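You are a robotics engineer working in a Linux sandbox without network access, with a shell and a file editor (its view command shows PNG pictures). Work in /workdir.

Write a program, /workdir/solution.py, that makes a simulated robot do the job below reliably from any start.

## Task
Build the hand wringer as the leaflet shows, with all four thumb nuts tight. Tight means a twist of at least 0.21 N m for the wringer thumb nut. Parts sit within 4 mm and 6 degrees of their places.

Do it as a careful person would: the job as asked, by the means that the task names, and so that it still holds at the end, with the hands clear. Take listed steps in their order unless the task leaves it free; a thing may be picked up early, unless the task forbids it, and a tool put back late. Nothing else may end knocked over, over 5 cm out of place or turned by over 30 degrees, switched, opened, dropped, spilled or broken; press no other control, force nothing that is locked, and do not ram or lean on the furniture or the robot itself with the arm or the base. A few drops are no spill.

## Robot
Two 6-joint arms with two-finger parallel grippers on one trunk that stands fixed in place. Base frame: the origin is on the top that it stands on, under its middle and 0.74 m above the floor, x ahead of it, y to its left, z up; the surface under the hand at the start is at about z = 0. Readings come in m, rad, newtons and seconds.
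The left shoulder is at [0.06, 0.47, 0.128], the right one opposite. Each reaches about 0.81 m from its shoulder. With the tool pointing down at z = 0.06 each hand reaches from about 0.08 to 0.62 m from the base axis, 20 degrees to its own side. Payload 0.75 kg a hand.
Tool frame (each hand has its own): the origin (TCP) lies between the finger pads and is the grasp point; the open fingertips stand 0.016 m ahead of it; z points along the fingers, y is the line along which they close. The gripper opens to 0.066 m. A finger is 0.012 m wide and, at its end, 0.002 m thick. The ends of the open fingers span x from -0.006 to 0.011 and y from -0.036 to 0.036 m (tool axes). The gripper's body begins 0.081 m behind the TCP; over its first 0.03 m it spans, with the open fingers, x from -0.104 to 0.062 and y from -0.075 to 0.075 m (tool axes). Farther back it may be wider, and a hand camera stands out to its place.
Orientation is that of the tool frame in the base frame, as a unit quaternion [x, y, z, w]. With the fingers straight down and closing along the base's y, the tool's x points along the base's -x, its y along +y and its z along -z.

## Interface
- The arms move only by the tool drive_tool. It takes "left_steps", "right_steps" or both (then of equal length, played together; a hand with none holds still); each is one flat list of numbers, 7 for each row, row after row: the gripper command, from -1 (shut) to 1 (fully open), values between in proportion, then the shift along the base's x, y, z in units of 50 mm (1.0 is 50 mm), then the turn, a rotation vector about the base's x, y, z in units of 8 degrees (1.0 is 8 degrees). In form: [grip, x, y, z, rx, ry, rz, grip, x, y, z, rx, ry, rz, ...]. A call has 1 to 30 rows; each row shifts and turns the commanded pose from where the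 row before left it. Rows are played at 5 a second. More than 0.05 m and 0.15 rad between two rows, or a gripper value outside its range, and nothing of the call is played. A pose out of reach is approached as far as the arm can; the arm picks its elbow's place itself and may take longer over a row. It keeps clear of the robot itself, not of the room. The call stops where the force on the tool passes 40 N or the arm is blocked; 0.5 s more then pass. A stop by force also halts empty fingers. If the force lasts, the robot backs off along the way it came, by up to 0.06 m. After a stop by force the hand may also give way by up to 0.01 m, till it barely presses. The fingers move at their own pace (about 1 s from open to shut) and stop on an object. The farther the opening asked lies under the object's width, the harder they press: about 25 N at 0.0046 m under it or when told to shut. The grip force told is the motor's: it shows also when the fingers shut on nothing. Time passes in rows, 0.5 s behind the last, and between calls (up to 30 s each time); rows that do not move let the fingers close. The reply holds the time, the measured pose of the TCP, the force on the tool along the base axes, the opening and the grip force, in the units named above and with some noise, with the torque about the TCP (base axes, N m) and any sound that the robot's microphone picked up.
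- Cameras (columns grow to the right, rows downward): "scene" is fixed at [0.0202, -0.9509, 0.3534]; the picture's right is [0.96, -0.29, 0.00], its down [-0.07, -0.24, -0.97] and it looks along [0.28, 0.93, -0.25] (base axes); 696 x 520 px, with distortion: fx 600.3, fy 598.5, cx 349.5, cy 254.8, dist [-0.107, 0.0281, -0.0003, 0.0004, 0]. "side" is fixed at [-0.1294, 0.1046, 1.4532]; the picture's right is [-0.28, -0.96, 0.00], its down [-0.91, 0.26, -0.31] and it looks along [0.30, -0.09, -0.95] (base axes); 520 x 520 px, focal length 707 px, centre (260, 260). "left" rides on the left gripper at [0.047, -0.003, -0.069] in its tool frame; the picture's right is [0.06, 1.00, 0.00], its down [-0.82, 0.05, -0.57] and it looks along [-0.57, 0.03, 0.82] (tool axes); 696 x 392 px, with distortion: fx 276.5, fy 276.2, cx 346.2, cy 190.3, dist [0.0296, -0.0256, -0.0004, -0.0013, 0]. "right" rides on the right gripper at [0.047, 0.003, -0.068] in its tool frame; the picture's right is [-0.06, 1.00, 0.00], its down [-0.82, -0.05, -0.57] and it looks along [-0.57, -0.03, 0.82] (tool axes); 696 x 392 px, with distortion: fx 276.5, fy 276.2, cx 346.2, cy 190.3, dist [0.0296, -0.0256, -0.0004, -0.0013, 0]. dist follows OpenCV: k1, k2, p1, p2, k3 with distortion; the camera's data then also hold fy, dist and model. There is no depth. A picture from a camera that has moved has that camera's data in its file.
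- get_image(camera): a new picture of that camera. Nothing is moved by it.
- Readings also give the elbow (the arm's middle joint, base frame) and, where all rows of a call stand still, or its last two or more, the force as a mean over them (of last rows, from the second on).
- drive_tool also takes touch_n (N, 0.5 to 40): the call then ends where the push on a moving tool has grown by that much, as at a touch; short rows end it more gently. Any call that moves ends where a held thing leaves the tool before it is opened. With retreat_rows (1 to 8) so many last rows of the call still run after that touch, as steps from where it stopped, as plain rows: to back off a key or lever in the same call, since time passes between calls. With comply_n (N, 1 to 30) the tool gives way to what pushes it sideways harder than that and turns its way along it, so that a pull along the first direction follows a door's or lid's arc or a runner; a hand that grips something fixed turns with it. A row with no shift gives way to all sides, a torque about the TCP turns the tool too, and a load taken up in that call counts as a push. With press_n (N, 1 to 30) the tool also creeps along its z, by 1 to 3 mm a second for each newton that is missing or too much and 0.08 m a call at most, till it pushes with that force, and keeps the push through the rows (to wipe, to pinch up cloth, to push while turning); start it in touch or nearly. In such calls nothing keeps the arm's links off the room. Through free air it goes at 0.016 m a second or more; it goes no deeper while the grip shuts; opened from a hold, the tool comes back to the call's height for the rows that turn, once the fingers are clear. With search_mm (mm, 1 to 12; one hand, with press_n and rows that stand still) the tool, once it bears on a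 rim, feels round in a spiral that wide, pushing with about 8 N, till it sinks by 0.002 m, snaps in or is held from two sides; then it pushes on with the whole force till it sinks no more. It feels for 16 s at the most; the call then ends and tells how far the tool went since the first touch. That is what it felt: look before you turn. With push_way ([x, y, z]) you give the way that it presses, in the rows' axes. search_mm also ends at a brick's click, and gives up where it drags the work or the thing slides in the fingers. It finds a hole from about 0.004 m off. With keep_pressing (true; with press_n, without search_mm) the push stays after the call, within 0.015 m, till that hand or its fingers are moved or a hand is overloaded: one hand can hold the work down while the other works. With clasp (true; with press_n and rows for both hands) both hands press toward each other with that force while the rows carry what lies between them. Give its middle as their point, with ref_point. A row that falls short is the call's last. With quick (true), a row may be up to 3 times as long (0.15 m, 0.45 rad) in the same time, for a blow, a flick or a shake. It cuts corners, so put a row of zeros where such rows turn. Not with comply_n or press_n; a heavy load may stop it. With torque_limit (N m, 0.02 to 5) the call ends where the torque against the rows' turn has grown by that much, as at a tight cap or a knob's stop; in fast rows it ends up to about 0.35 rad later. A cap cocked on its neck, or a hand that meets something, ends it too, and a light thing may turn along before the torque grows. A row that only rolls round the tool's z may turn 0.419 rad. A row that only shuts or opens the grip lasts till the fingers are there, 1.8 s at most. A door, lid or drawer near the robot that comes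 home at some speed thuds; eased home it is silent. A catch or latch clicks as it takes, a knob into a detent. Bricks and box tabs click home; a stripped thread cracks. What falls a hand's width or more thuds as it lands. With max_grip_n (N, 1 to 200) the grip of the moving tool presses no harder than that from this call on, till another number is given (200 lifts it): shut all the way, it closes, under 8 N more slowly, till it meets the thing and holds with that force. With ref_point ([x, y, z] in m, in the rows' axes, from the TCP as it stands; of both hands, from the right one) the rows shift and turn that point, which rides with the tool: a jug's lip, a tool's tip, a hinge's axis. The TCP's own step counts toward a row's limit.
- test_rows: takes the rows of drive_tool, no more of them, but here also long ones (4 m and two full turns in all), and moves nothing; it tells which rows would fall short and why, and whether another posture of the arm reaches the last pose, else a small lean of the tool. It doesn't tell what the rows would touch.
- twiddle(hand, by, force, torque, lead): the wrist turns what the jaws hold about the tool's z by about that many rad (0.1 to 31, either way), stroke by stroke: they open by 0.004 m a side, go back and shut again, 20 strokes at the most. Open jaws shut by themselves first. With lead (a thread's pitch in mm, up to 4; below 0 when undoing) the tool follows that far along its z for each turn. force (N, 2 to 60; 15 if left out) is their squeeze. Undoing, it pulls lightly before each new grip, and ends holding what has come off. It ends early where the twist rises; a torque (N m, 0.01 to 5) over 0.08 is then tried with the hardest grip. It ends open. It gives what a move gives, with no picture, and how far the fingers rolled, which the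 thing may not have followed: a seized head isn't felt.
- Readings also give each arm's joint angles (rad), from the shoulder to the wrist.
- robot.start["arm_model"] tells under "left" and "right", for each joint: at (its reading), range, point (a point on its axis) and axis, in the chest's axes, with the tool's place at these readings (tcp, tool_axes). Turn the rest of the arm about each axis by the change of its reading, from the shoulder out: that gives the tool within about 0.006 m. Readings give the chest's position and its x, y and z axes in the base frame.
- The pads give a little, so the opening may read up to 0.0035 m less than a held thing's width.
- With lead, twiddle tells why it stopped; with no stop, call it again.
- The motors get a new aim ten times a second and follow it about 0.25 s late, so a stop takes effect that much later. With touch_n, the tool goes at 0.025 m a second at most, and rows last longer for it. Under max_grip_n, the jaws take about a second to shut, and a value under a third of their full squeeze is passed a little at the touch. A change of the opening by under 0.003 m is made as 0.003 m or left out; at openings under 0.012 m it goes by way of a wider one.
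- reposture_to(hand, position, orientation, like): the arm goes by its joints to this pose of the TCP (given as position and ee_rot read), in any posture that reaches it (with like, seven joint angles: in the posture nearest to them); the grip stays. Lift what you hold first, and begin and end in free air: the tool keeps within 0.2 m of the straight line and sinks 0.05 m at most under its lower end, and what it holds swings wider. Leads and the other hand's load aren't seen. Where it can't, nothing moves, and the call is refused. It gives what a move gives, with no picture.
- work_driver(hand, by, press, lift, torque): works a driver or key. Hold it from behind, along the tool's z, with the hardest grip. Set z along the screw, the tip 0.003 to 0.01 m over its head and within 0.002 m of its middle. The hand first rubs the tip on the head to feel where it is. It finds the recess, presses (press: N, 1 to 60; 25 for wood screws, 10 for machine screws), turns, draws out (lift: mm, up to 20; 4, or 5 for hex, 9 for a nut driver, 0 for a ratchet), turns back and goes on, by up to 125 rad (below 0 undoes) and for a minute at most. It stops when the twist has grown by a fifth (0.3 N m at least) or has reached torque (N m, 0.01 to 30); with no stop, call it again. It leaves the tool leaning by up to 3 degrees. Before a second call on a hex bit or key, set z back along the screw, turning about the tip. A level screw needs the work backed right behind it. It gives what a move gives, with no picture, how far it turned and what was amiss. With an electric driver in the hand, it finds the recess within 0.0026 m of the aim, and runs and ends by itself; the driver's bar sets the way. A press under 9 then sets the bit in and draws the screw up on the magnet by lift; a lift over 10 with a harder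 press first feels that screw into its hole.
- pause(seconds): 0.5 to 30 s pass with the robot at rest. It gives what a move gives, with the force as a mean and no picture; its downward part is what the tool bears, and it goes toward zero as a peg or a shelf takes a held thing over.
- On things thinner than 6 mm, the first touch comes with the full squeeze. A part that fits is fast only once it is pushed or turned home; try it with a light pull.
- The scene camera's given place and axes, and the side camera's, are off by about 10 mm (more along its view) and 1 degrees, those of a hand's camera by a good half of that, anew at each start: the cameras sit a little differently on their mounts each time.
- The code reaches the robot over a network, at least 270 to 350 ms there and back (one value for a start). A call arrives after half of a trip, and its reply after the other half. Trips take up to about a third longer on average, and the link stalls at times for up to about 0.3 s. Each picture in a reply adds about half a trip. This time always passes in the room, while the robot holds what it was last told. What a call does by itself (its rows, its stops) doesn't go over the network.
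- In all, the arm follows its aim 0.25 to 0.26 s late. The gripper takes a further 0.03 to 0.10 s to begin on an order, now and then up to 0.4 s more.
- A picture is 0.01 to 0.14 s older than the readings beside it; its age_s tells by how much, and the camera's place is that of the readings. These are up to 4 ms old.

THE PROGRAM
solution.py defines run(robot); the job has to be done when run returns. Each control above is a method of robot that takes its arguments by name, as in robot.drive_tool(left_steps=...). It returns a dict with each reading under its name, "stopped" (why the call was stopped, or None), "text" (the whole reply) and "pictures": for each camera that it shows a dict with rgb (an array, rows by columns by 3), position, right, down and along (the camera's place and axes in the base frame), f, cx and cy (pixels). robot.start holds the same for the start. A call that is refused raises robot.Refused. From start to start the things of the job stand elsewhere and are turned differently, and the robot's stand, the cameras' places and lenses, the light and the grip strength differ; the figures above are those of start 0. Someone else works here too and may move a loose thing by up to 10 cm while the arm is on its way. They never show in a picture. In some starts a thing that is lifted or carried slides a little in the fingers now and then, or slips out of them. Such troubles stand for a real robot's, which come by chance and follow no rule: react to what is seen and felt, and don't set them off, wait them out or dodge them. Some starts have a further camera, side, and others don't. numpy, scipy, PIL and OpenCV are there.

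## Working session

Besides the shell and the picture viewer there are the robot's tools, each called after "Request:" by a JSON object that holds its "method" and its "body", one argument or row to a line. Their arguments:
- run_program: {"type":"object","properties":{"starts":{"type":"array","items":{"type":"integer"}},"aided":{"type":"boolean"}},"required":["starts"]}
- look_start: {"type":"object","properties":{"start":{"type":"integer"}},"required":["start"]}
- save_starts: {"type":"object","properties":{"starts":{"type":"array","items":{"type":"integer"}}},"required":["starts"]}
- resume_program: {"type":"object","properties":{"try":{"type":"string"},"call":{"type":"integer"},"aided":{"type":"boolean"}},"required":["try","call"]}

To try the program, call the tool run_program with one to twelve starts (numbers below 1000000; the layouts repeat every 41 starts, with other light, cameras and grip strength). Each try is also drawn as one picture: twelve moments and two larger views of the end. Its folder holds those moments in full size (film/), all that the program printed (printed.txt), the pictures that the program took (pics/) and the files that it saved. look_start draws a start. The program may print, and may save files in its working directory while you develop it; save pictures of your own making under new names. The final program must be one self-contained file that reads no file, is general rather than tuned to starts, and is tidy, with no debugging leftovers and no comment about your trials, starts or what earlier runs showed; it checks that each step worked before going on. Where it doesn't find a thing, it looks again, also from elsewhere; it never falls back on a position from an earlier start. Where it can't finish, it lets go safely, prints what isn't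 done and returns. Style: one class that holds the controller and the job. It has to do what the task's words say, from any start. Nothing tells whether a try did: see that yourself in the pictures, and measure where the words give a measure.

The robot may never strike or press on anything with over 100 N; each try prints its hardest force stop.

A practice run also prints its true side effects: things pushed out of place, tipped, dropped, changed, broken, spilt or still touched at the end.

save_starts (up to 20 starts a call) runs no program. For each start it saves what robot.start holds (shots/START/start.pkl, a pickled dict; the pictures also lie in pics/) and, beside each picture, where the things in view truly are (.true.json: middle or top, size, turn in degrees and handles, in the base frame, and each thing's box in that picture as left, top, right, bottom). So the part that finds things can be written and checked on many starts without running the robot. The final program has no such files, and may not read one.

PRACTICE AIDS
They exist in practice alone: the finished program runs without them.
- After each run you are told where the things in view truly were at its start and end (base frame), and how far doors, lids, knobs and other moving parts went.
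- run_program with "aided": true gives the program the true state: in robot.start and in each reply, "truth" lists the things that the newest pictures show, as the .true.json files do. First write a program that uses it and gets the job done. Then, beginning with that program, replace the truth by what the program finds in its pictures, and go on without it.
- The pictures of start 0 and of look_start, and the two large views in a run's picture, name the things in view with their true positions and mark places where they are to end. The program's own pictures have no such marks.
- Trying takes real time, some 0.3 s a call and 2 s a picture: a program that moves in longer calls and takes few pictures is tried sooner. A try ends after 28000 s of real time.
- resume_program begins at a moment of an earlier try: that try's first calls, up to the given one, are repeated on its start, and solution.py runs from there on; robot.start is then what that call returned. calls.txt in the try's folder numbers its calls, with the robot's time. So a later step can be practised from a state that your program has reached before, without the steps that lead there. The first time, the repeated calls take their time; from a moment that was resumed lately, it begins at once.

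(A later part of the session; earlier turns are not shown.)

```bash
cd /workdir && ls && wc -l src/*.py && cat build.sh && cat src/j_plan.py
```

```text
__pycache__
b1.py
b2.py
b3.py
bench.pkl
bench.py
build.sh
cache
crop.py
dev.py
e1.py
e2.py
ed.py
hb.py
hb2.py
hb3.py
hn.py
kin.py
lg.py
lt.py
lx.py
mkbench.py
models.py
nutx.py
old
p1.py
pics
runs
sheet.py
shots
show.sh
solution.py
src
src_015
src_017
src_018
src_020
src_021
src_023
src_025
st1.py
start0
t10.py
t11.py
t12.py
t13.py
t14.py
t20.py
t21.py
t22.py
t9.py
tile.py
tmp_a.py
tr.py
truth.py
u1.py
u10.py
u11.py
u12.py
u13.py
u2.py
u3.py
u4.py
u5.py
u6.py
u7.py
u8.py
u9.py
v
v1.py
v2.py
vis.py
w1.py
w10.py
w2.py
w3.py
w4.py
w5.py
w6.py
w7.py
w8.py
w9.py
zoom.py
    92 src/a_geom.py
   147 src/b_shape.py
   167 src/c_pic.py
    70 src/d_arm.py
    42 src/e_fingers.py
    69 src/f_calib.py
    62 src/g_search.py
   153 src/h_parts.py
   102 src/i_room.py
   217 src/j_plan.py
   235 src/k_find.py
   852 src/y_job.py
  2208 total
#!/bin/bash
cd /workdir && cat src/[a-y]_*.py > ${1:-solution.py}
# ---------------------------------------------------------------- choosing grasps and places to look from

PICK_BACK, PLACE_BACK, LIFT = 50 * MM, 30 * MM, 35 * MM
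PICK_GAP, PLACE_GAP = 6 * MM, 3.5 * MM
NUT_OPENING, NUT_GRIP_DEPTH, STROKE_STEP = 35 * MM, 6.5, 0.135
RELAY_SPOTS = [(x, y, 0) for x in (-0.19, -0.15, -0.11) for y in np.arange(-0.3, 0.16, 0.03)]


def posture_costs(arm, room, tools, width, goal, leeway):
    """How awkward tool poses at a goal are, along with the way to them and back from them; infinite where out of reach."""
    costs = np.full(len(tools), np.inf)
    index = np.flatnonzero(tools[:, 2, 2] < -np.cos(np.radians(goal.lean)))
    tips = np.array([(x * MM, side * (width / 2 + 4 * MM), 16 * MM) for x in (-3, 11.5) for side in (-1, 1)])
    tips = tips @ tools[index, :3, :3].swapaxes(1, 2) + tools[index, None, :3, 3]
    index, least = index[height_over_ground(room, tips).min(1) > 1 * MM - leeway], -15 * leeway
    joints, spare = readings_for(arm, tools[index])
    index, joints, spare = index[spare > least], joints[spare > least], spare[spare > least]
    tools = tools[index]
    for each in [backed_off(tools, goal.back)] + [shifted(tools, offset) for offset in goal.way]:
        other, other_spare = readings_for(arm, each)
        spare = np.where(abs(other - joints).max(-1, initial=0) < 1.5, np.minimum(spare, other_spare), -1)
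    looking_down = -tools[:, 2, :3] @ arm.mount[:3, 2]
    costs[index] = np.where(spare > least, 2.5 * (1 + tools[:, 2, 2]) + 1.0 * (1 - looking_down)
                            + 3.0 * goal.needs_top_view * ramp(looking_down, 0.55, 0.4)
                            + 14 * np.maximum(0.3 - spare, 0) ** 2 + 0.02 * joints[:, 5] ** 2, np.inf)
    for each in room.shunned:
        is_near = np.linalg.norm(tools[:, :3, 3] - each[:3, 3], axis=1) < 0.03
        costs[index] += 0.8 * is_near * ramp(np.einsum('nij,ij->n', tools[:, :3, :3], each[:3, :3]), 2.6, 2.95)
    return costs


def crowding(room, tool, width, way, back, leeway):
    """How tight it gets for the hand at a pose, on its way there and on its way back; infinite where it would touch."""
    corners = [tool] + [shifted(tool, offset) for offset in way[::-1]]
    path = [tool[None], line_between(tool, backed_off(tool, back), 16 * MM)]
    path, cost = np.concatenate(path + [line_between(a, b, 28 * MM) for a, b in zip(corners, corners[1:])]), 0
    for body, weight, enough in zip(hand_bodies(width), (1.2, 3.0), (5 * MM, 11 * MM)):
        least = enough
        for each in path:
            least = min(least, clearance(room, [body], each))
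            if least < 1.2 * MM - leeway:
                return np.inf
        cost += weight * (1 - least / enough) ** 2
    return cost


def cheapest(estimates, cost_of, tries):
    """The least cost and its index, where no cost is under its estimate; options with good estimates are tried first."""
    best = (np.inf, 0)
    for index in np.argsort(estimates)[:tries]:
        if estimates[index] + 0.1 >= best[0]:
            break
        best = min(best, (cost_of(index), index))
    return best


def make_goal(poses, way, costs=0.0, lean=61, is_source=False, is_final=False, needs_top_view=False):
    """Poses that a part may be taken from or put in, with the way to them and how far the tool may lean there."""
    return Record(poses=poses, way=way, costs=costs, lean=lean, is_final=is_final, needs_top_view=needs_top_view, approaches={},
                  back=PICK_BACK if is_source else PLACE_BACK, gap=PICK_GAP if is_source else PLACE_GAP)


def make_approach(arm, room, goal, grasps, leeway=0):
    """The ways to bring the hand to a goal: estimates by grasp and pose, and the best free one for a grasp.

    The leeway (m) is taken off the usual margins."""
    tools = goal.poses @ np.array([each.pose for each in grasps])[:, None]
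    narrowest = min(each.width for each in grasps) + 2 * goal.gap
    costs = posture_costs(arm, room, tools.reshape(-1, 4, 4), narrowest, goal, leeway)
    costs = costs.reshape(tools.shape[:2]) + goal.costs

    @cache
    def best_with(g):
        width = grasps[g].width + 2 * goal.gap
        return cheapest(costs[g], lambda k: costs[g, k] + crowding(room, tools[g, k], width, goal.way, goal.back, leeway), 16)

    return Record(costs=costs, best_with=best_with)


def approach_to(arm, room, goal, kind, leeway=0):
    if arm.hand not in goal.approaches:
        goal.approaches[arm.hand] = make_approach(arm, room, goal, kind.grasps, leeway)
    return goal.approaches[arm.hand]


def ways_to_pick(arm, room, part):
    source = make_goal(part.pose @ part.kind.symmetries, [LIFT * Z], lean=61 + 3 * part.leeway / MM, is_source=True)
    return approach_to(arm, room, source, part.kind, part.leeway)


def plan_transfer(arm, room, part, goal):
    """The best grasp for one hand to take a part to a goal; its cost is infinite if there is none."""
    kind = part.kind
    pick, place = ways_to_pick(arm, room, part), approach_to(arm, room, goal, kind)
    own = np.array([each.cost for each in kind.grasps])

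    def cost_of(g):
        picking = pick.best_with(g)[0]
        return picking if picking == np.inf else own[g] + picking + place.best_with(g)[0]

    cost, g = cheapest(own + pick.costs.min(1) + place.costs.min(1), cost_of, 120)
    grasp = kind.symmetries[pick.best_with(g)[1]] @ kind.grasps[g].pose if cost < np.inf else None
    return Record(cost=cost, arm=arm, part=part, grasp=grasp, width=kind.grasps[g].width)


def picking_cost(arm, room, part):
    pick = ways_to_pick(arm, room, part)
    return cheapest(pick.costs.min(1), lambda g: pick.best_with(g)[0], 120)[0]


def is_under(things, station, part):
    """Whether a part would meet one of some things if it were lifted straight up."""
    room = make_room(things, station)
    return min(clearance(room, [part], frame(height * Z)) for height in np.arange(14, 50, 6) * MM) < 3 * MM


def way_up(arm, room, tool, is_covered):
    """Poses that lift a laden hand off the ground; where something hangs over its part, by way of the freest side."""
    def merit(way):
        gaps = [clearance(room, hand_bodies(arm.width, arm.held), each) for a, b in zip(way, way[1:]) for each in line_between(a, b, 5 * MM)]
        return readings_for(arm, way)[1].min() > 0, min(gaps) + np.mean(gaps) / 5

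    sides = [30 * MM * yawed(yaw) @ X for yaw in range(0, 360, 30)]
    ways = [shifted(tool, np.array([5 * MM * Z, side + 5 * MM * Z, side + LIFT * Z])) for side in sides]
    return max(ways, key=merit) if is_covered else [shifted(tool, LIFT * Z)]


def relay_goal(arms, room, kind, station, onward):
    """Poses on the mat from which one of the hands can take a part on to a goal, with what that will cost."""
    spots = carry(station, RELAY_SPOTS)
    low = room.points[room.points[:, 2] < 0.12, :2]
    free = np.array([np.linalg.norm(low - spot[:2], axis=1).min() for spot in spots]) - radius_of(kind.shape)
    appeal, chosen = np.minimum(free, 0.04) - 0.08 * abs(spots[:, 1]), []
    for _ in range(5):
        chosen.append(np.argmax(np.where(free > 8 * MM, appeal, -9)))
        appeal -= 0.03 * np.exp(-np.sum((spots - spots[chosen[-1]]) ** 2, axis=1) / 0.06 ** 2)
    poses = np.array([grounded(station, kind.shape, frame(spots[k], axes)) for k in chosen for axes in kind.rests])
    variants = (poses[:, None] @ kind.symmetries).reshape(-1, 4, 4)
    costs = np.full(len(poses), np.inf)
    for arm in arms:
        place = approach_to(arm, room, onward, kind)
        placing = place.costs.min(1) + [each.cost for each in kind.grasps]
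        useful = [g for g in np.argsort(placing)[:150] if placing[g] < np.inf]
        if onward.is_final:
            useful = list(islice((g for g in useful if place.best_with(g)[0] < np.inf), 40))
            placing[useful] = [place.best_with(g)[0] + kind.grasps[g].cost for g in useful]
        if useful:
            pick = make_approach(arm, room, make_goal(variants, [LIFT * Z], is_source=True), [kind.grasps[g] for g in useful])
            costs = np.minimum(costs, (pick.costs + placing[useful, None]).min(0).reshape(len(poses), -1).min(1))
    costs += np.repeat(np.where(free[chosen] > 8 * MM, 10 * np.maximum(0.04 - free[chosen], 0), np.inf), len(kind.rests))
    costs = np.repeat(costs, len(kind.symmetries))
    return make_goal(variants[costs < np.inf], [25 * MM * Z], costs[costs < np.inf])


LOOKING_AXES = np.array([turn(np.radians(tilt) * yawed(azimuth) @ X) @ yawed(roll) @ np.diag([-1.0, 1, -1])
                         for tilt in (0, 15, 30, 45, 58) for azimuth in range(0, 360 if tilt else 1, 22)
                         for roll in range(0, 360, 30)])


def viewpoints(arm, points, distance, direction):
    """Joint angles from which the hand's camera sees the points past the fingers, the best along the direction first."""
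    rays = LOOKING_AXES @ unit(30 * MM * Z - arm.mount[:3, 3])
    middle = (points.min(0) + points.max(0)) / 2
    tools = frame(middle - distance * rays - LOOKING_AXES @ arm.mount[:3, 3], LOOKING_AXES)
    joints, spare = readings_for(arm, tools)
    on_tool = (points - tools[:, None, :3, 3]) @ LOOKING_AXES
    hidden = 1 - falls_on(arm.window.usable, project(arm.window, on_tool.reshape(-1, 3))).reshape(len(tools), -1).mean(1)
    costs = (12 * np.sum((rays - unit(direction)) ** 2, axis=1) + 5 * hidden + 12 * np.maximum(0.3 - spare, 0) ** 2
             + 0.3 * np.linalg.norm(joints - arm.joints, axis=1))
    return [joints[k] for k in np.argsort(costs) if spare[k] > 0]


def blur_of(view, shape, pose, covers, focus, belief):
    """How unsure (m) a fit in this view leaves the level position of a shape at a focus."""
    edges = visible_edges(view, shape, pose, covers)
    slopes = edge_slopes(view, edges, pose, focus)
    return np.sqrt(np.trace(np.linalg.inv(slopes.T * edges.weights * 0.1 @ slopes + belief)[:2, :2]))


def sighting_poses(arm, tool, station, things, focus):
    """Poses near that of a laden tool, first those from which the camera sees most of the station near a focus."""
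    view, scored = Record(**{**vars(arm.window), 'pose': arm.mount}), []
    mask_fingers(view, frame(), arm.width)
    for x, y, z in product((-0.015, 0, 0.015, 0.03), (-0.05, -0.025, 0, 0.025, 0.05), (0, 0.02)):
        offset = x * unit(tool[:3, 0] * (1, 1, 0)) + y * unit(tool[:3, 1] * (1, 1, 0)) + z * Z
        view.pose = shifted(tool, offset) @ arm.mount
        covers = [*placed_on(shifted(tool, offset), [arm.held]), *things]
        scored.append((blur_of(view, STATION, station, covers, focus, firmness(2, 0.6)) + 0.004 * np.linalg.norm(offset),
                       tuple(offset)))
    return [shifted(tool, np.array(offset)) for _, offset in sorted(scored)]


def turning_stroke(arm, room, nut, leans=(0, 12, -12, 24, -24, 36, -36, 48, -48)):
    """Tool poses that go clockwise round a tight nut's axis, as far as the arm and the yoke's bar allow."""
    best, (fingers, palm) = (-np.inf, []), hand_bodies(NUT_OPENING)
    for lean in np.radians(leans):
        axes = turn(Y * lean) @ np.diag([-1.0, 1, -1])
        depth = (NUT_GRIP_DEPTH - 5.2 * abs(np.sin(lean))) / np.cos(lean)
        grasp = frame((2 * Z - axes @ (4, 0, 16 - depth)) * MM, axes)
        tools = nut @ frame(axes=spun(2, -STROKE_STEP * np.arange(80))) @ grasp
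        joints, spare = readings_for(arm, tools)
        spare, run = np.minimum(spare, readings_for(arm, shifted(tools, LIFT * Z))[1] + 0.1), []
        for index, tool in enumerate(tools):
            if (spare[index] < 0.12 or clearance(room, [palm], tool) < 10 * MM
                    or clearance(room, [fingers], shifted(tool, 3 * MM * Z)) < 3 * MM):
                run = []
                continue
            run = run[-27:] + [index] if run and abs(joints[index] - joints[index - 1]).max() < 0.4 else [index]
            merit = np.log(len(run)) - 0.6 * abs(lean) + min(spare[run].min(), 0.3)
            best = max(best, (merit, tools[run]), key=lambda each: each[0])
    return best[1]


def patch_around(centre, half):
    return np.array([np.add(centre, (x, y, 0)) for x, y in product(np.linspace(-half, half, 5), repeat=2)])
```

```bash
cd /workdir && cat src/h_parts.py && cat /tmp/n6.py
```

```text
# ---------------------------------------------------------------- the wringer and its parts (mm)
# The station's frame lies on the mat under the middle of the wringer's base: x to the rear, y along the rollers.

ROD_X, ROD_Y, ROD_TOP = 28.0, 98.4, 166.4
ROD_PLACES = [(x, y) for y in (ROD_Y, -ROD_Y) for x in (ROD_X, -ROD_X)]
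PLATE_TOP, PEDESTAL_TOP = 14.6, 55.8
NUT_LOOSE, NUT_TIGHT, NUT_ABOVE_BAR = 162.0, 154.3, 163.0
CRADLE_SEAT = 36 * MM
PAD = np.array([3, 0, 9]) * MM
FULL_OPENING = 66 * MM


def bearing_block(y, bottom, top, lower_notch, upper_notch):
    return [(-40, -5.8, y - 10, y + 10, bottom, top), (5.8, 40, y - 10, y + 10, bottom, top),
            (-5.8, 5.8, y - 10, y + 10, bottom + lower_notch, top - upper_notch)]


def bores(places, levels, radius=4.6):
    return [((x, y, level), radius) for x, y in places for level in levels]


STATION = make_shape(
    [(-60, 60, -121.3, 121.3, 0, PLATE_TOP), (-63.8, -60, -50.2, 50.2, 5.5, PLATE_TOP),
     (-47.3, -44.9, -59.8, 59.8, PLATE_TOP, 17.2), (44.9, 47.3, -59.8, 59.8, PLATE_TOP, 17.2),
     *bearing_block(ROD_Y, PLATE_TOP, PEDESTAL_TOP, 0, 5.6), *bearing_block(-ROD_Y, PLATE_TOP, PEDESTAL_TOP, 0, 5.6)],
    [((x, y, (PEDESTAL_TOP + 165) / 2), 2, 3.9, 165 - PEDESTAL_TOP) for x, y in ROD_PLACES],
    rings=bores(ROD_PLACES, [145.3], 3.9) + bores(ROD_PLACES, [ROD_TOP], 2.95), spacing=5)
MAT = make_shape([(-235, 100, -430, 430, -9, 0)], spacing=10)
FIXTURES = make_shape([(x - 17, x + 17, y - 7, y + 7, 0, 44) for x in (-180, -100) for y in (194, 386)],
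                      [((-100, -200 - 55 * k, 4), 2, 4, 8) for k in range(4)], spacing=4)
LEAFLET = make_shape([(0, 5, -215, 215, 0, 310)], spacing=30)
LEAFLET_POSE = frame((0.105, 0, -MAT_TOP), turn(Y * np.radians(29.5)))
ROBOT_FEET = make_shape([], [((0, 0, 250), 2, 60, 500)] + [((60, y, z), 2, radius, length) for y in (470, -470)
                                                           for z, radius, length in ((70, 90, 140), (110, 112, 100))], spacing=30)
WALLS = make_shape([(0, 700, 660, 665, 0, 500), (0, 700, -665, -660, 0, 500), (700, 705, -660, 660, 0, 500)], spacing=50)
UNSEEN_CLUTTER = make_shape([(150, 700, -600, 600, 185, 195), (580, 590, -600, 600, 195, 330)], spacing=50)

FINGER = [(-3, 11.5, 0, 4, 10, 16), (-6, 12.5, 0, 7.5, 3, 10), (-9, 14, 0, 12, -7, 3), (-14, 17, 1, 18, -20, -7),
          (-21, 22, 3, 23, -36, -20), (-27, 27, 4, 27, -79, -36)]
PALM = make_shape([(-23, 23, -76, 76, -102, -79), (23, 64, -14, 14, -102, -80), (40, 64, -14, 14, -80, -66),
                   (-104, -60, -22, 22, -135, -104), (-112, -23, -22, 22, -150, -114), (-35, 35, -35, 35, -220, -102)], spacing=50)
FOREARM = make_shape([], [((0, 0, -140), 2, 40, 340)], spacing=50)


@cache
def fingers_at(width_mm):
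    return make_shape([(x0, x1, *sorted((side * (y0 + width_mm / 2), side * (y1 + width_mm / 2))), z0, z1)
                       for x0, x1, y0, y1, z0, z1 in FINGER for side in (-1, 1)], spacing=50)


def spins(axis, count, flip=None):
    """Turns about an axis in equal steps; with flip, each also after a half turn about that second axis."""
    turns = [turn(axis * 2 * np.pi * k / count) for k in range(count)]
    return frame(axes=np.array(turns + ([] if flip is None else [each @ turn(flip * np.pi) for each in turns])))


def grasps_about(closing, approach, width, points, pitches, shallower=(0,), cost=0.0):
    """Grasps across a width: pads on one of the points (or short of it), the approach pitched about the closing line."""
    found = []
    for point, pitch, short, side in product(np.array(points, float), pitches, shallower, (1, -1)):
        z = turn(closing * np.radians(pitch)) @ approach
        axes = np.c_[np.cross(side * closing, z), side * closing, z]
        found.append(Record(pose=frame((point - short * z) * MM - axes @ PAD, axes), width=width * MM,
                            cost=cost + 0.1 * short + np.linalg.norm(point - points[0]) / 40))
    return found


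def distinct(rotations, symmetries):
    """Those rotations of a part that differ by more than one of its symmetries."""
    kept = []
    for each in rotations:
        if not kept or np.einsum('aij,bij->ab', np.array(kept), each @ symmetries[:, :3, :3]).max() < 2.97:
            kept.append(each)
    return np.array(kept)


def make_kind(name, shape, colour, symmetries, grasps, places, way_in, squeeze=200, rests=(Z,), leans=(), mass=0.03,
              mark=None, usual=None, ledge=0, squash=0.0):
    """A kind of part. Its rests and leans are directions in it that may point up; its way in leads to its places.

    Its ledge is how deep it goes in between the pedestals, and its squash the share by which the fingers flatten it."""
    def turned(ups, step):
        return distinct([yawed(yaw) @ (swing(up, Z) if up @ Z > -0.9 else turn(X * np.pi))
                         for up in ups for yaw in range(0, 360, step)], symmetries)

    return Record(name=name, shape=shape, colour=colour, symmetries=symmetries, grasps=grasps, squeeze=squeeze, mass=mass,
                  places=frame(np.array(places) * MM), way_in=np.array(way_in) * MM, rests=turned(rests, 30),
                  attitudes=turned(rests + leans, 15 if radius_of(shape) > 0.03 else 30), mark=mark, usual=usual,
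                  rest_ups=np.concatenate([symmetries[:, :3, :3] @ up for up in rests]),
                  is_large=radius_of(shape) > 0.06, ledge=ledge * MM, squash=squash,
                  spin=unit(rotvec_of(symmetries[1])) if len(symmetries) > 4 else None)


def over_rods(bottom):
    return [(0, 0, ROD_TOP - bottom + 18), (0, 0, ROD_TOP - bottom + 6)]


NEAR_UPRIGHT = (0, 7.5, -7.5, 15, -15, 22.5, -22.5, 30, -30, 37.5, -37.5, 45, -45)
ALL_ROUND = NEAR_UPRIGHT + tuple(range(60, 301, 15))
ROLLER = [((0, 0, 0), 1, 19.9, 138.6), ((0, 0, 0), 1, 9, 174)]
WHEEL = ((0, -132, 0), 1, 28.5, 12)
BLOCK_BORES = [(-ROD_X, 0), (ROD_X, 0)]

PAN = make_kind(
    'drip pan',
    make_shape([(-41.6, 41.6, -85.1, 85.1, -8.5, -7), (-41.6, -40.2, -85.1, 85.1, -7, 6.9), (40.2, 41.6, -85.1, 85.1, -7, 6.9),
                (-40.2, 40.2, -85.1, -83.7, -7, 6.9), (-40.2, 40.2, 83.7, 85.1, -7, 6.9)],
               [((x, 0, 6.9), 1, 1.6, 168) for x in (-40.9, 40.9)] + [((0, y, 6.9), 0, 1.6, 81) for y in (-84.4, 84.4)], spacing=4),
    'white', spins(Z, 2), grasps_about(X, -Z, 3, [(41, y, 4.5) for y in (0, 8, -8, 16, -16, 24, -24)], np.arange(-24, 25, 4)),
    [(-1.1, 0, PLATE_TOP + 8.5)], [(-105, 0, 58), (0, 0, 58), (0, 0, 51)], ledge=PEDESTAL_TOP - PLATE_TOP)
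DRIVE_ROLLER = make_kind(
    'drive roller', make_shape([], ROLLER + [((0, -10, 0), 1, 5, 244), WHEEL], spacing=4),
    'cream and red', spins(Y, 24), grasps_about(X, -Z, 40, [(0, -26, -2)], NEAR_UPRIGHT),
    [(0, 0, 55.2)], [(0, 0, 132), (0, 0, 17)], ledge=7.5, mark=(make_shape([], [WHEEL]), 'red'), usual=(-0.1, 0.29, 0.04))
TALL_BLOCK = make_kind(
    'tall bearing block', make_shape(bearing_block(0, -20.3, 20.3, 5.5, 5.5), [], bores(BLOCK_BORES, (-20.3, 20.3))),
    'tan', spins(Z, 2, X),
    grasps_about(Y, -Z, 20, [(0, 0, 0), (14, 0, 0), (-14, 0, 0)], NEAR_UPRIGHT + (60, -60, 75, -75, 90), (4, 8, 12))
    + grasps_about(Y, -Z, 20, [(30, 0, 8), (-30, 0, 8)], (0, 15, -15, 30, -30, 45, -45, 60, -60), (0, 5), 0.9)
    + grasps_about(Z, -Y, 41, [(15, 0, 0), (-15, 0, 0)], NEAR_UPRIGHT + (60, -60, 75, -75, 90), (0, 4), 0.5),
    [(0, y, 76.3) for y in (ROD_Y, -ROD_Y)], over_rods(PEDESTAL_TOP), rests=(Z, X, Y))
PRESSURE_ROLLER = make_kind(
    'pressure roller', make_shape([], ROLLER + [((0, 0, 0), 1, 5, 224)], spacing=4),
    'cream', spins(Y, 24, Z), grasps_about(X, -Z, 40, [(0, 0, -2)], NEAR_UPRIGHT),
    [(0, 0, 96.3)], [(0, 0, 91), (0, 0, 17)], ledge=7.5, usual=(-0.18, 0.29, 0.04))
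SHORT_BLOCK = make_kind(
    'short bearing block', make_shape(bearing_block(0, -9.8, 9.8, 5.4, 0), [], bores(BLOCK_BORES, (-9.8, 9.8))),
    'brown', spins(Z, 2),
    grasps_about(Y, -Z, 20, [(0, 0, 0), (14, 0, 0), (-14, 0, 0)], ALL_ROUND, (1, 4, 7))
    + grasps_about(Y, -Z, 20, [(30, 0, 0), (-30, 0, 0)], (0, 15, -15, 30, -30, 45, -45, 60, -60), (1, 4), 0.9)
    + grasps_about(Z, -Y, 20, [(15, 0, 0), (-15, 0, 0)], range(0, 360, 15), (1, 4), 0.5),
    [(0, y, 106.8) for y in (ROD_Y, -ROD_Y)], over_rods(96.8), rests=(Z, X, Y, -Z))
BUFFER = make_kind(
    'rubber buffer', make_shape([], [((0, 0, 0), 2, 8.9, 17.6), ((0, 0, 0), 2, 4.6, 19.6)], bores([(0, 0)], (-9.8, 9.8)), spacing=2),
    'red', spins(Z, 24, X), grasps_about(Y, -Z, 18, [(0, 0, 0)], NEAR_UPRIGHT + (60, -60, 75, -75, 90), (1, 3, 5)),
    [(x, y, 126.8) for x, y in ROD_PLACES], over_rods(116.8), squeeze=3.5, squash=0.055, rests=(Z, X), leans=(unit(X + 1.5 * Z),))
YOKE = make_kind(
    'yoke', make_shape([(-40, 40, 85.6, 111, -9.7, -0.3), (-40, 40, -111, -85.6, -9.7, -0.3), (-14.8, 14.8, -85.6, 85.6, -9.2, 9.2)], [],
                       bores(ROD_PLACES, (-9.7, -0.3)), spacing=4),
    'green', spins(Z, 2), grasps_about(X, -Z, 30, [(0, 0, 0), (0, 12, 0), (0, -12, 0)], NEAR_UPRIGHT, (1, 4)),
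    [(0, 0, 146.8)], over_rods(136.8))
NUT = make_kind(
    'thumb nut', make_shape([], [((0, 0, 2), 2, 13.5, 11), ((0, 0, -5.5), 2, 8, 4)],
                            bores([(0, 0)], (-7.5, 7.5), 4.25), spacing=2),
    'brass', spins(Z, 24), grasps_about(Y, -Z, 27.5, [(0, 0, 2)], ALL_ROUND, (0, 2, 4))
    + grasps_about(Y, -Z, 27.5, [(0, 0, 2)], (142.5, 150, -150, -142.5), (5.7, 7)),
    [(x, y, NUT_LOOSE) for x, y in ROD_PLACES], over_rods(NUT_LOOSE - 7.5), rests=(Z, X, -Z),
    leans=(unit(X + 2 * Z), unit(X + 0.8 * Z)))
HUB_RIM = make_shape([], [((0, 0, 0), 2, 0.1, 0.1)], rings=bores([(0, 0)], [7.5], 8), spacing=2)
NUT_OVERTURNED = frame(4 * MM * Z, turn(X * np.pi))
LEAFLET_ORDER = (PAN, DRIVE_ROLLER, TALL_BLOCK, PRESSURE_ROLLER, SHORT_BLOCK, BUFFER, YOKE, NUT)


import sys; sys.path.insert(0,'/workdir')
from dev import *
w,A,v=world_at('025_71',127)
p=w.loose(BUFFER)[0]
print(mm(p.pose[:3,3]),p.pose[:3,2].round(2),'tilt',angle_between(p.pose[:3,2],Z))
print([(q.kind.name,mm(q.pose[:3,3]).round()) for q in w.parts if not q.is_fitted])
goals=list(w.goals_for(BUFFER,BUFFER.places[3])); room=w.room()
for lev in (0,1):
  if lev: p.pose=grounded(w.station,p.shape,frame(p.pose[:3,3],swing(p.pose[:3,2],unit(p.pose[:3,2]*(1,1,0)))@p.pose[:3,:3]))
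  for i,g in enumerate(goals):
    print(lev,i,[(a.hand,round(plan_transfer(a,room,p,g).cost,2)) for a in w.arms])
g=goals[1]
P=g.poses[::48]; C=g.costs[::48]
for x,c in zip(P,C):
    if c<4.5: print(mm(x[:2,3]).round(),x[:3,2].round(2),round(c,2),end='; ')
print()
for a in w.arms:
    pl=approach_to(a,room,goals[0],BUFFER)
    print(a.hand,[(round(np.degrees(np.arctan2(G.pose[0,2],-G.pose[2,2]))),round(G.cost,1),round(float(pl.best_with(k)[0]),1)) for k,G in enumerate(BUFFER.grasps) if G.pose[1,1]>0 and G.cost<.2 and pl.best_with(k)[0]<99])
    pk=ways_to_pick(a,room,p)
    print(' pick',[(round(np.degrees(np.arctan2(G.pose[0,2],-G.pose[2,2]))),round(G.cost,1),round(float(pk.best_with(k)[0]),1)) for k,G in enumerate(BUFFER.grasps) if G.pose[1,1]>0 and pk.best_with(k)[0]<99])
```

```bash
cd /workdir && sed -n 1,430p src/y_job.py
```

```text
# ---------------------------------------------------------------- the job

FRICTION = np.array([5, 2, 7, 2.3, 2, 4.5]) * 1e-3
LOAD_FRICTION = np.array([0, 1.7, 0, 0, 0, 0]) * 1e-3
SAG = np.array([0, 3, 3, 12, 12, 0]) * 1e-3
FREE_PACE, CARRY_PACE, NEAR_PACE, TOUCH_PACE = 36 * MM, 24 * MM, 10 * MM, 3 * MM
SURVEY_SPOTS = [(-0.14, 0.29), (0.02, 0.29), (-0.2, 0.08), (-0.14, 0.42), (-0.24, -0.08), (-0.1, -0.12), (0.03, -0.25), (-0.11, -0.28),
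                (-0.25, -0.25), (-0.2, -0.42), (-0.06, -0.45), (0.07, -0.42)]
SEARCH_ORDER = (DRIVE_ROLLER, PRESSURE_ROLLER, YOKE, PAN, BUFFER, NUT, SHORT_BLOCK, TALL_BLOCK)
CLOSE_LOOKS = [(0.3, -0.2), (-0.15, 0.25), (0.65, 0.2), (0.1, -0.65)]
RELAY_COST = 2.5
AIM_OFFSETS = np.array([(0, 0, 0), (1, 1, 0), (-1, -1, 0), (1, -1, 0), (-1, 1, 0)]) * 1.4 * MM
FREE_RUN, LAST_RUN = 28.0, 18.0
SNUG_TORQUE, TIGHT_TORQUE, FIRM_TORQUE = 0.2, 0.22, 0.33


class Replay:
    def __init__(self, source):
        self.source, self.seen = source, []

    def __iter__(self):
        yield from list(self.seen)
        for each in self.source:
            self.seen.append(each)
            yield each


class Setback(Exception):
    """A step did not work out and has to be done again."""


class Stopped(Setback):
    """A move ended before its goal."""


class Twisted(Stopped):
    """A turn ended because the torque against it had grown as far as allowed."""


class OutOfReach(Setback):
    """There is no grasp that takes a part nearer to its place."""


class Wringer:
    def __init__(self, robot):
        self.robot = robot
        self.arms = [make_arm(robot.start, hand) for hand in ('left', 'right')]
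        self.station, self.base, self.parts, self.last_seen = None, None, [], {}
        self.may_have_shifted, self.shunned, self.misses = False, [], Counter()
        self.read(robot.start)
        for arm in self.arms:
            arm.window = make_view(robot.start['pictures'][arm.hand])
            arm.window.stated, arm.window.reading = arm.window.pose, arm.read
            arm.stated = inverse(arm.read) @ arm.window.stated
            self.set_mount(arm, arm.stated.copy())
            arm.errors, arm.drag, arm.held, arm.opening = np.zeros(18), np.zeros(6), None, FULL_OPENING
            arm.mat = np.array([0.1, 0.2, 5.0])
            arm.command, arm.is_unsure = self.command_for(arm, arm.joints), True
            arm.home = joints_for(arm, frame((0.26, 0.43 * arm.side, 0.3), np.diag([-1.0, 1, -1])))[0]

    # ------------------------------------------------------------ driving the arms

    def read(self, reply):
        for arm in self.arms:
            arm.read = frame(arm.bias + reply[arm.hand + '_position'], Rotation.from_quat(reply[arm.hand + '_ee_rot']).as_matrix())
            arm.joints, arm.width = joints_for(arm, arm.read)[0], reply[arm.hand + '_width']
        return reply

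    @staticmethod
    def command_for(arm, joints):
        """The pose to command so that the soft joints come to rest at these angles, given the way they last moved."""
        torques = gravity_torques(arm, joints, arm.held.part.kind.mass if arm.held else 0)
        return linkage(arm, joints + arm.drag * (FRICTION + LOAD_FRICTION * abs(torques)) - SAG * torques).tool

    def drive(self, arm, rows, **options):
        grip = 2 * min(arm.opening / FULL_OPENING, 1) - 1
        steps = [float(value) for row in rows for value in (grip, *row[:3] / 0.05, *np.degrees(row[3:]) / 8)]
        try:
            return self.read(self.robot.drive_tool(**{arm.hand + '_steps': steps}, **options))
        except self.robot.Refused as refusal:
            return {'stopped': f'refused ({refusal})'}

    def follow(self, arm, path, trust=0.5, opening=None, **options):
        """Drives along joint angles, a row each, after bringing the fingers to an opening if one is given.

        What is then missing corrects the belief about the commanded pose, by the share trust."""
        rows, aims, before = [], [], arm.joints
        if opening is not None:
            arm.opening, rows, aims = opening, [np.zeros(6)], [arm.command]
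        for joints in path:
            arm.drag, before = np.clip(arm.drag + (joints - before) / 0.002, -1, 1), joints
            aim = self.command_for(arm, joints)
            step = step_between(arm.command, aim)
            count = int(max(np.linalg.norm(step[:3]) / 0.048, np.linalg.norm(step[3:]) / 0.148)) + 1
            rows += [step / count] * count
            aims += [nudged(arm.command, step * (k + 1) / count) for k in range(count)]
            arm.command = aim
        rows, aims = rows + [np.zeros(6)], aims + [arm.command]
        for first in range(0, len(rows), 30):
            stop = self.drive(arm, rows[first:first + 30], **options)['stopped']
            if not stop and gap_between(arm.read, aims[first:first + 30][-1])[0] > 0.045:
                stop = 'it fell short of its way'
            if stop and 'torque grew' in stop:
                arm.command, arm.is_unsure = arm.read, True
                raise Twisted(stop)
            if stop:
                arm.command, arm.is_unsure = self.command_for(arm, arm.joints), True
                self.may_have_shifted = True
                raise Stopped(f'the {arm.hand} arm was stopped: {stop}')
        if trust:
            missing = step_between(arm.command, self.command_for(arm, arm.joints))
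            arm.command, arm.is_unsure = nudged(arm.command, missing * (1 if arm.is_unsure else trust)), False

    def tool(self, arm):
        return true_tool(arm, arm.joints)

    def glide(self, arm, poses, pace=NEAR_PACE, trust=0.5, **options):
        """Moves the tool along straight lines through one or more poses."""
        corners = [self.tool(arm), *np.reshape(poses, (-1, 4, 4))]
        path, spare = readings_for(arm, np.concatenate([line_between(a, b, pace) for a, b in zip(corners, corners[1:])]))
        if spare.min() < -0.15 or abs(np.diff(np.r_[[arm.joints], path], axis=0)).max() > 0.8:
            raise Setback(f'a straight way is out of the {arm.hand} arm\'s reach')
        self.follow(arm, path, trust, **options)

    def settle(self, arm, pose, run_up, tolerance=0.5 * MM):
        """Brings the tool exactly to a pose: by the same short run of all joints, till friction is allowed for."""
        target = readings_for(arm, pose)[0]
        run = target - readings_for(arm, shifted(pose, run_up))[0]
        start = target - np.where(run < 0, -1, 1) * np.maximum(abs(run), 0.007)
        for _ in range(4):
            self.follow(arm, [*joint_line(arm, arm.joints, start, NEAR_PACE), start,
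                              *joint_line(arm, start, target, 5 * MM)], trust=0.9)
            missing = step_between(self.tool(arm), pose)
            if np.linalg.norm(missing[:2]) < tolerance and np.linalg.norm(missing[2:] * (1, 0.2, 0.2, 0.2)) < 2 * MM:
                break

    def things(self, *left_out):
        """All that is known to stand on the table."""
        things = [Record(shape=ROBOT_FEET, pose=frame())]
        if self.station is None:
            return things + [Record(shape=UNSEEN_CLUTTER, pose=frame())]
        things += [Record(shape=STATION, pose=self.base), Record(shape=FIXTURES, pose=self.station),
                   Record(shape=LEAFLET, pose=self.station @ LEAFLET_POSE)]
        left_out += tuple(arm.held.part for arm in self.arms if arm.held)
        return things + [each for each in self.parts if all(each is not other for other in left_out)]

    def room(self, *extra):
        """What the hands have to keep clear of."""
        return make_room([*self.things(), Record(shape=WALLS, pose=frame()), *extra],
                         frame() if self.station is None else self.station, self.shunned)

    def other(self, arm):
        return self.arms[arm is self.arms[0]]

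    def travel(self, arm, goals):
        """Moves through free air to the first of some sets of joint angles that there is a way to."""
        room = self.room(*arm_bodies(self.other(arm), self.other(arm).joints))
        for margin, goal in product((AMPLE, 6 * MM), goals):
            route = find_route(room, arm, hand_bodies(max(arm.width, arm.opening), arm.held), arm.joints, goal, margin)
            if route is not None:
                path = [arm.joints] + [joints for start, end in zip([arm.joints] + route, route)
                                       for joints in joint_line(arm, start, end, CARRY_PACE if arm.held else FREE_PACE)]
                easing = [path[-1] + share * (path[-2:][0] - path[-1]) for share in (0.45, 0.15, 0)]
                return self.follow(arm, path[1:-1] + easing)
        raise Setback(f'there is no free way for the {arm.hand} arm')

    def travel_to(self, arm, pose):
        self.travel(arm, [readings_for(arm, pose)[0]])

    def make_way_for(self, arm):
        other = self.other(arm)
        if abs(other.joints - other.home)[:3].max() > 0.1:
            self.travel(other, [other.home])

    def set_opening(self, arm, opening, **options):
        arm.opening = opening
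        self.drive(arm, [np.zeros(6)] * 2, **options)

    # ------------------------------------------------------------ looking

    def snap(self, arm):
        view = make_view(self.robot.get_image(camera=arm.hand)['pictures'][arm.hand])
        view.arm, view.stated, view.reading, view.width = arm, view.pose, arm.read, arm.width
        arm.joints = self.located(view).joints
        return view

    @staticmethod
    def located(view):
        """The view, with its camera where the arm's calibration puts it and without the fingers."""
        view.joints = joints_for(view.arm, view.stated @ inverse(view.arm.stated))[0]
        tool = true_tool(view.arm, view.joints)
        view.pose = tool @ camera_mount(view.arm, view.arm.errors)
        mask_fingers(view, tool, view.width)
        return view

    @staticmethod
    def set_mount(arm, mount):
        """Notes where the camera sits on the tool, and with that its window between the open fingers."""
        arm.mount = arm.window.pose = mount
        mask_fingers(arm.window, frame(), FULL_OPENING)

    def look_at(self, arm, points, distance, direction=-Z):
        room, bodies = self.room(), hand_bodies(FULL_OPENING)
        self.travel(arm, islice((joints for joints in viewpoints(arm, points, distance, np.array(direction, float))
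                                 if clearance(room, bodies, true_tool(arm, joints)) >= AMPLE), 3))
        if arm.opening < FULL_OPENING:
            self.set_opening(arm, FULL_OPENING)
        return self.snap(arm)

    def find_station(self):
        arm = self.arms[1]
        self.make_way_for(arm)
        for x, y in product((0.4, 0.28), (0, -0.15, 0.15)):
            view = self.look_at(arm, patch_around((x, y, 0.05), 0.12), 0.36, (0, 0.5, -1))
            pose, score = search_station(view, frame((x, y, MAT_TOP)), 0.2)
            if score > 0.6:
                return pose
        raise Setback('the base of the wringer is nowhere to be seen')

    def calibrate_hands(self):
        """Finds the station, and from it how the hands and their cameras truly lie."""
        station, views = self.find_station(), []
        for arm in self.arms[::-1]:
            self.make_way_for(arm)
            own = [self.look_at(arm, carry(station, STATION.corners), distance, (ahead, -across * arm.side, -1))
                   for distance, ahead, across in ((0.28, 0, 0.4), (0.28, 0.7, 0.2), (0.42, 0.7, 1.1), (0.4, -0.1, 1.3),
                                                   (0.26, 0, 0.9))]
            arm.stated[:3, 3], arm.bias = find_bias([arm.window, *own])
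            self.set_mount(arm, find_camera_mount(own, arm.stated, FULL_OPENING))
            views += own
        fits = [fit_station(view, search_station(self.located(view), station, 0.04)[0]) for view in views]
        for _ in range(3):
            best = {arm.hand: max(fit.support for view, fit in zip(views, fits) if view.arm is arm) for arm in self.arms}
            sightings = [make_sighting(view.arm, view, fit) for view, fit in zip(views, fits)
                         if fit.support > 0.85 * best[view.arm.hand]]
            station = calibrate(self.arms, sightings, station)
            fits = [fit_station(self.located(view), station) for view in views]
        self.station = self.base = station
        for arm in self.arms:
            arm.mat = mat_tints([view for view in views if view.arm is arm], station)
        self.last_seen = {kind.name: carry(station, kind.usual) for kind in LEAFLET_ORDER if kind.usual}

    def locate_base(self):
        """Looks whether the wringer's base, which stands loose on the mat, has been shifted with all that is on it."""
        arm = max(self.arms, key=lambda each: abs(each.joints - each.home)[:3].max())
        self.make_way_for(arm)
        view = self.look_at(arm, carry(self.base, STATION.corners), 0.3, (0.5, -0.4 * arm.side, -1))
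        shape, nuts = self.built()
        stayed, moved = fit_pose(view, shape, self.base, firmness(0.7, 0.25), nuts, 5), fit_standing(view, shape, self.base, nuts)
        level = frame((*moved.pose[:2, 3], MAT_TOP), yawed(heading(moved.pose[:, 0])))
        shift, turned = gap_between(self.base, level)
        if moved.support > max(stayed.support, 0.4) and (shift > 2.5 * MM or turned > 1):
            for part in self.fitted():
                part.pose = level @ inverse(self.base) @ part.pose
            self.base = level

    def built(self):
        """The shape of the wringer as far as it is built, and apart from it the nuts, whose height changes."""
        parts = [Record(shape=part.shape, pose=inverse(self.base) @ part.pose) for part in self.fitted() if part.kind is not NUT]
        return joined(STATION, parts), [part for part in self.fitted() if part.kind is NUT]

    # ------------------------------------------------------------ keeping track of the loose parts

    def loose(self, kind):
        return [part for part in self.parts if part.kind is kind and not part.is_fitted]

    def fitted(self):
        return [part for part in self.parts if part.is_fitted]

    def stack(self):
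        """The wringer's base and the parts that are fitted on it."""
        return [Record(shape=STATION, pose=self.base), *self.fitted()]

    def missing(self, kind):
        return len(kind.places) - sum(part.kind is kind for part in self.parts)

    def forget(self, part):
        self.parts = [each for each in self.parts if each is not part]
        self.last_seen[part.kind.name] = grounded(self.station, part.shape, part.pose)[:3, 3]

    def examine(self, view, part, reach):
        """Finds a loose part again within reach of where it was; forgets it if it is not there."""
        things = self.things(part)
        covers = covers_of(view, things, part.pose, radius_of(part.shape))
        fit = fit_lying(view, part.kind, self.station, part.pose, covers, 8)
        if reach or fit.rating < SURE:
            rival = search_part(view, part.kind, self.station, part.pose[:3, 3], reach or 0.01, things)
            is_other = any(overlap(part.shape, rival.pose, each.pose) for each in self.loose(part.kind) if each is not part)
            fit = rival if rival.rating > fit.rating + 0.04 and not is_other else fit
        if is_overturned(view, part.kind, fit.pose):
            fit = fit_lying(view, NUT, self.station, grounded(self.station, NUT.shape, fit.pose @ NUT_OVERTURNED), covers)
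        if fit.rating < DOUBTFUL - 0.05:
            self.misses[part.kind.name] += 1
            self.forget(part)
            return False
        part.pose = aligned(part.kind, fit.pose, part.pose)
        return True

    def confirm(self, view, part):
        """Whether a view that shows only some of a large part bears out its pose."""
        covers = covers_of(view, self.things(part), part.pose, radius_of(part.shape))
        fit = fit_pose(view, part.shape, part.pose, firmness(1.5, 0.5), covers, 8)
        return fit.support > 0.33 and gap_between(fit.pose, part.pose)[0] < 4 * MM

    def check_parts(self, view, besides=None):
        """Brings up to date those loose parts that a view shows well."""
        for part in self.parts:
            distance = np.linalg.norm(part.pose[:3, 3] - view.pose[:3, 3])
            if not part.is_fitted and part is not besides and distance < 0.3:
                covers = covers_of(view, self.things(part), part.pose, radius_of(part.shape))
                if visible_edges(view, part.shape, part.pose, covers).share > 0.9:
                    self.examine(view, part, 0)

    def survey(self, kinds):
        """Looks over the table, first where parts were last seen, till all parts of these kinds are known."""
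        views = []
        for offset in ((0, 0), (-0.06, 0.07), (0.05, -0.06), (-0.06, -0.07)):
            spots = list(carry(self.station, [(x + offset[0], y + offset[1], 0.01) for x, y in SURVEY_SPOTS]))
            while spots:
                wanted = [kind for kind in SEARCH_ORDER if self.missing(kind) and any(kind is each for each in kinds)]
                if not wanted:
                    return
                near = self.last_seen.get(wanted[0].name, spots[0])
                spots.sort(key=lambda spot: np.linalg.norm(spot - near) + 0.3 * (spot[1] * near[1] < 0))
                batch, spots = spots[:4], spots[4:]
                for spot in sorted(batch, key=lambda spot: -spot[1]):
                    arm = self.arms[int(spot[1] < self.station[1, 3])]
                    self.make_way_for(arm)
                    views = views[-7:] + [self.look_at(arm, patch_around(spot, 0.1), 0.29)]
                    if any(offset):
                        self.check_parts(views[-1])
                for kind in SEARCH_ORDER:
                    self.collect(views[-6:], kind)

    def collect(self, views, kind):
        """Adds the missing parts of a kind that the views show; a doubtful one gets a close look first."""
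        if self.missing(kind):
            for fit in hunt(views, kind, self.station, self.things(), self.missing(kind), self.last_seen.get(kind.name)):
                part = Record(kind=kind, shape=kind.shape, pose=fit.pose, is_fitted=False, is_tight=False, leeway=0)
                self.parts.append(part)
                if fit.rating < SURE:
                    self.examine(self.look_closely(part), part, 0.015)

    def look_closely(self, part, arm=None):
        """A near view of a part, from another side after each time that one of its kind was not made out."""
        arm = arm or self.arms[int(part.pose[1, 3] < self.station[1, 3])]
        ahead, across = CLOSE_LOOKS[self.misses[part.kind.name] % len(CLOSE_LOOKS)]
        self.make_way_for(arm)
        return self.look_at(arm, carry(part.pose, part.shape.corners), 0.13 + radius_of(part.shape), (ahead, across * arm.side, -1))

    # ------------------------------------------------------------ moving the parts

    def goals_for(self, kind, place):
        """The part's place, then poses on the mat that lead to it in one and in two more moves."""
        room = self.room()
        goal = make_goal(self.base @ place @ kind.symmetries, kind.way_in @ self.base[:3, :3].T, lean=50, is_final=True,
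                         needs_top_view=kind is BUFFER)
        for _ in range(4):
            if len(goal.poses):
                yield goal
                goal = relay_goal(self.arms, room, kind, self.station, goal)

    def choose(self, parts, goals):
        """The best way to bring one of some parts to the nearest goal that any of them can get to."""
        room, best = self.room(), Record(cost=np.inf)
        for moves, goal in enumerate(goals):
            for part, arm in product(parts, self.arms):
                plan = plan_transfer(arm, room, part, goal)
                plan.cost += RELAY_COST * moves
                best = min(best, plan, key=lambda each: each.cost)
            if best.cost < RELAY_COST * (moves + 2):
                break
        return best

    @contextmanager
    def working_at(self, tool):
        """Notes a pose of the tool as one to shun if what is done there goes wrong."""
        try:
            yield
        except Setback:
            self.shunned.append(tool)
            raise

    def pick(self, plan):
        arm, part, kind = plan.arm, plan.part, plan.part.kind
        self.make_way_for(arm)
        before = part.pose
        if kind.is_large and not self.examine(self.look_closely(part, arm), part, 0.02):
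            raise Setback(f'the {kind.name} is no longer where it was')
        arm.opening = min(plan.width + 2 * PICK_GAP, FULL_OPENING)
        self.travel_to(arm, backed_off(part.pose @ plan.grasp, PICK_BACK))
        view = self.snap(arm)
        if not (self.confirm(view, part) if kind.is_large else self.examine(view, part, 0.02)):
            raise Setback(f'the {kind.name} is no longer where it was')
        self.check_parts(view, part)
        tool, (shift, turned) = part.pose @ plan.grasp, gap_between(before, part.pose)
        if shift > 12 * MM or turned > 15 or crowding(self.room(), tool, arm.opening, [], PICK_BACK / 2, part.leeway + MM) == np.inf:
            raise Setback(f'the {kind.name} lies otherwise than it seemed')
        self.settle(arm, backed_off(tool, 12 * MM), -14 * MM * tool[:3, 2], 1 * MM)
        self.glide(arm, tool, 4 * MM, trust=0)
        if gap_between(self.tool(arm), tool)[0] > 6.5 * MM:
            self.glide(arm, backed_off(tool, PICK_BACK))
            raise Setback(f'the fingers did not get round the {kind.name}')
        self.grip(arm, part, inverse(plan.grasp), plan.width)
        self.glide(arm, arm.held.way_up)
        self.check_grip(arm)
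        arm.held.is_askew, arm.held.first = self.has_slid(arm.held, 6.5 * MM), arm.held.pose

    def grip(self, arm, part, meant, width):
        """Shuts the fingers on a part. They centre it and square it up; otherwise it stays as it lay."""
        self.set_opening(arm, 0, max_grip_n=part.kind.squeeze)
        lying = step_between(meant, inverse(self.tool(arm)) @ part.pose)
        arm.held = Record(part=part, shape=part.shape, pose=nudged(meant, lying * (1, 0, 1, 0, 1, 0)), first=meant, width=width,
                          taken_at=self.tool(arm))
        arm.held.way_up = way_up(arm, self.room(), self.tool(arm), is_under(self.stack(), self.station, part))
        if not -5 * MM < arm.width - width < 3 * MM:
            raise Setback(f'the fingers did not close on the {part.kind.name} as they should')

    def is_holding(self, arm):
        """Whether the fingers shut on their part, not on nothing or on a rod."""
        self.set_opening(arm, 0)
        return arm.width > np.clip(arm.held.width - 9 * MM, 1 * MM, 9 * MM)

    @staticmethod
    def has_slid(held, limit):
        """Whether a soft part has slid or swung in the fingers so far that its pose there cannot be trusted."""
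        slid, swung = gap_between(held.first, held.pose)
        return held.part.kind.squash > 0 and (slid > limit or swung > 12)

    def check_grip(self, arm):
```

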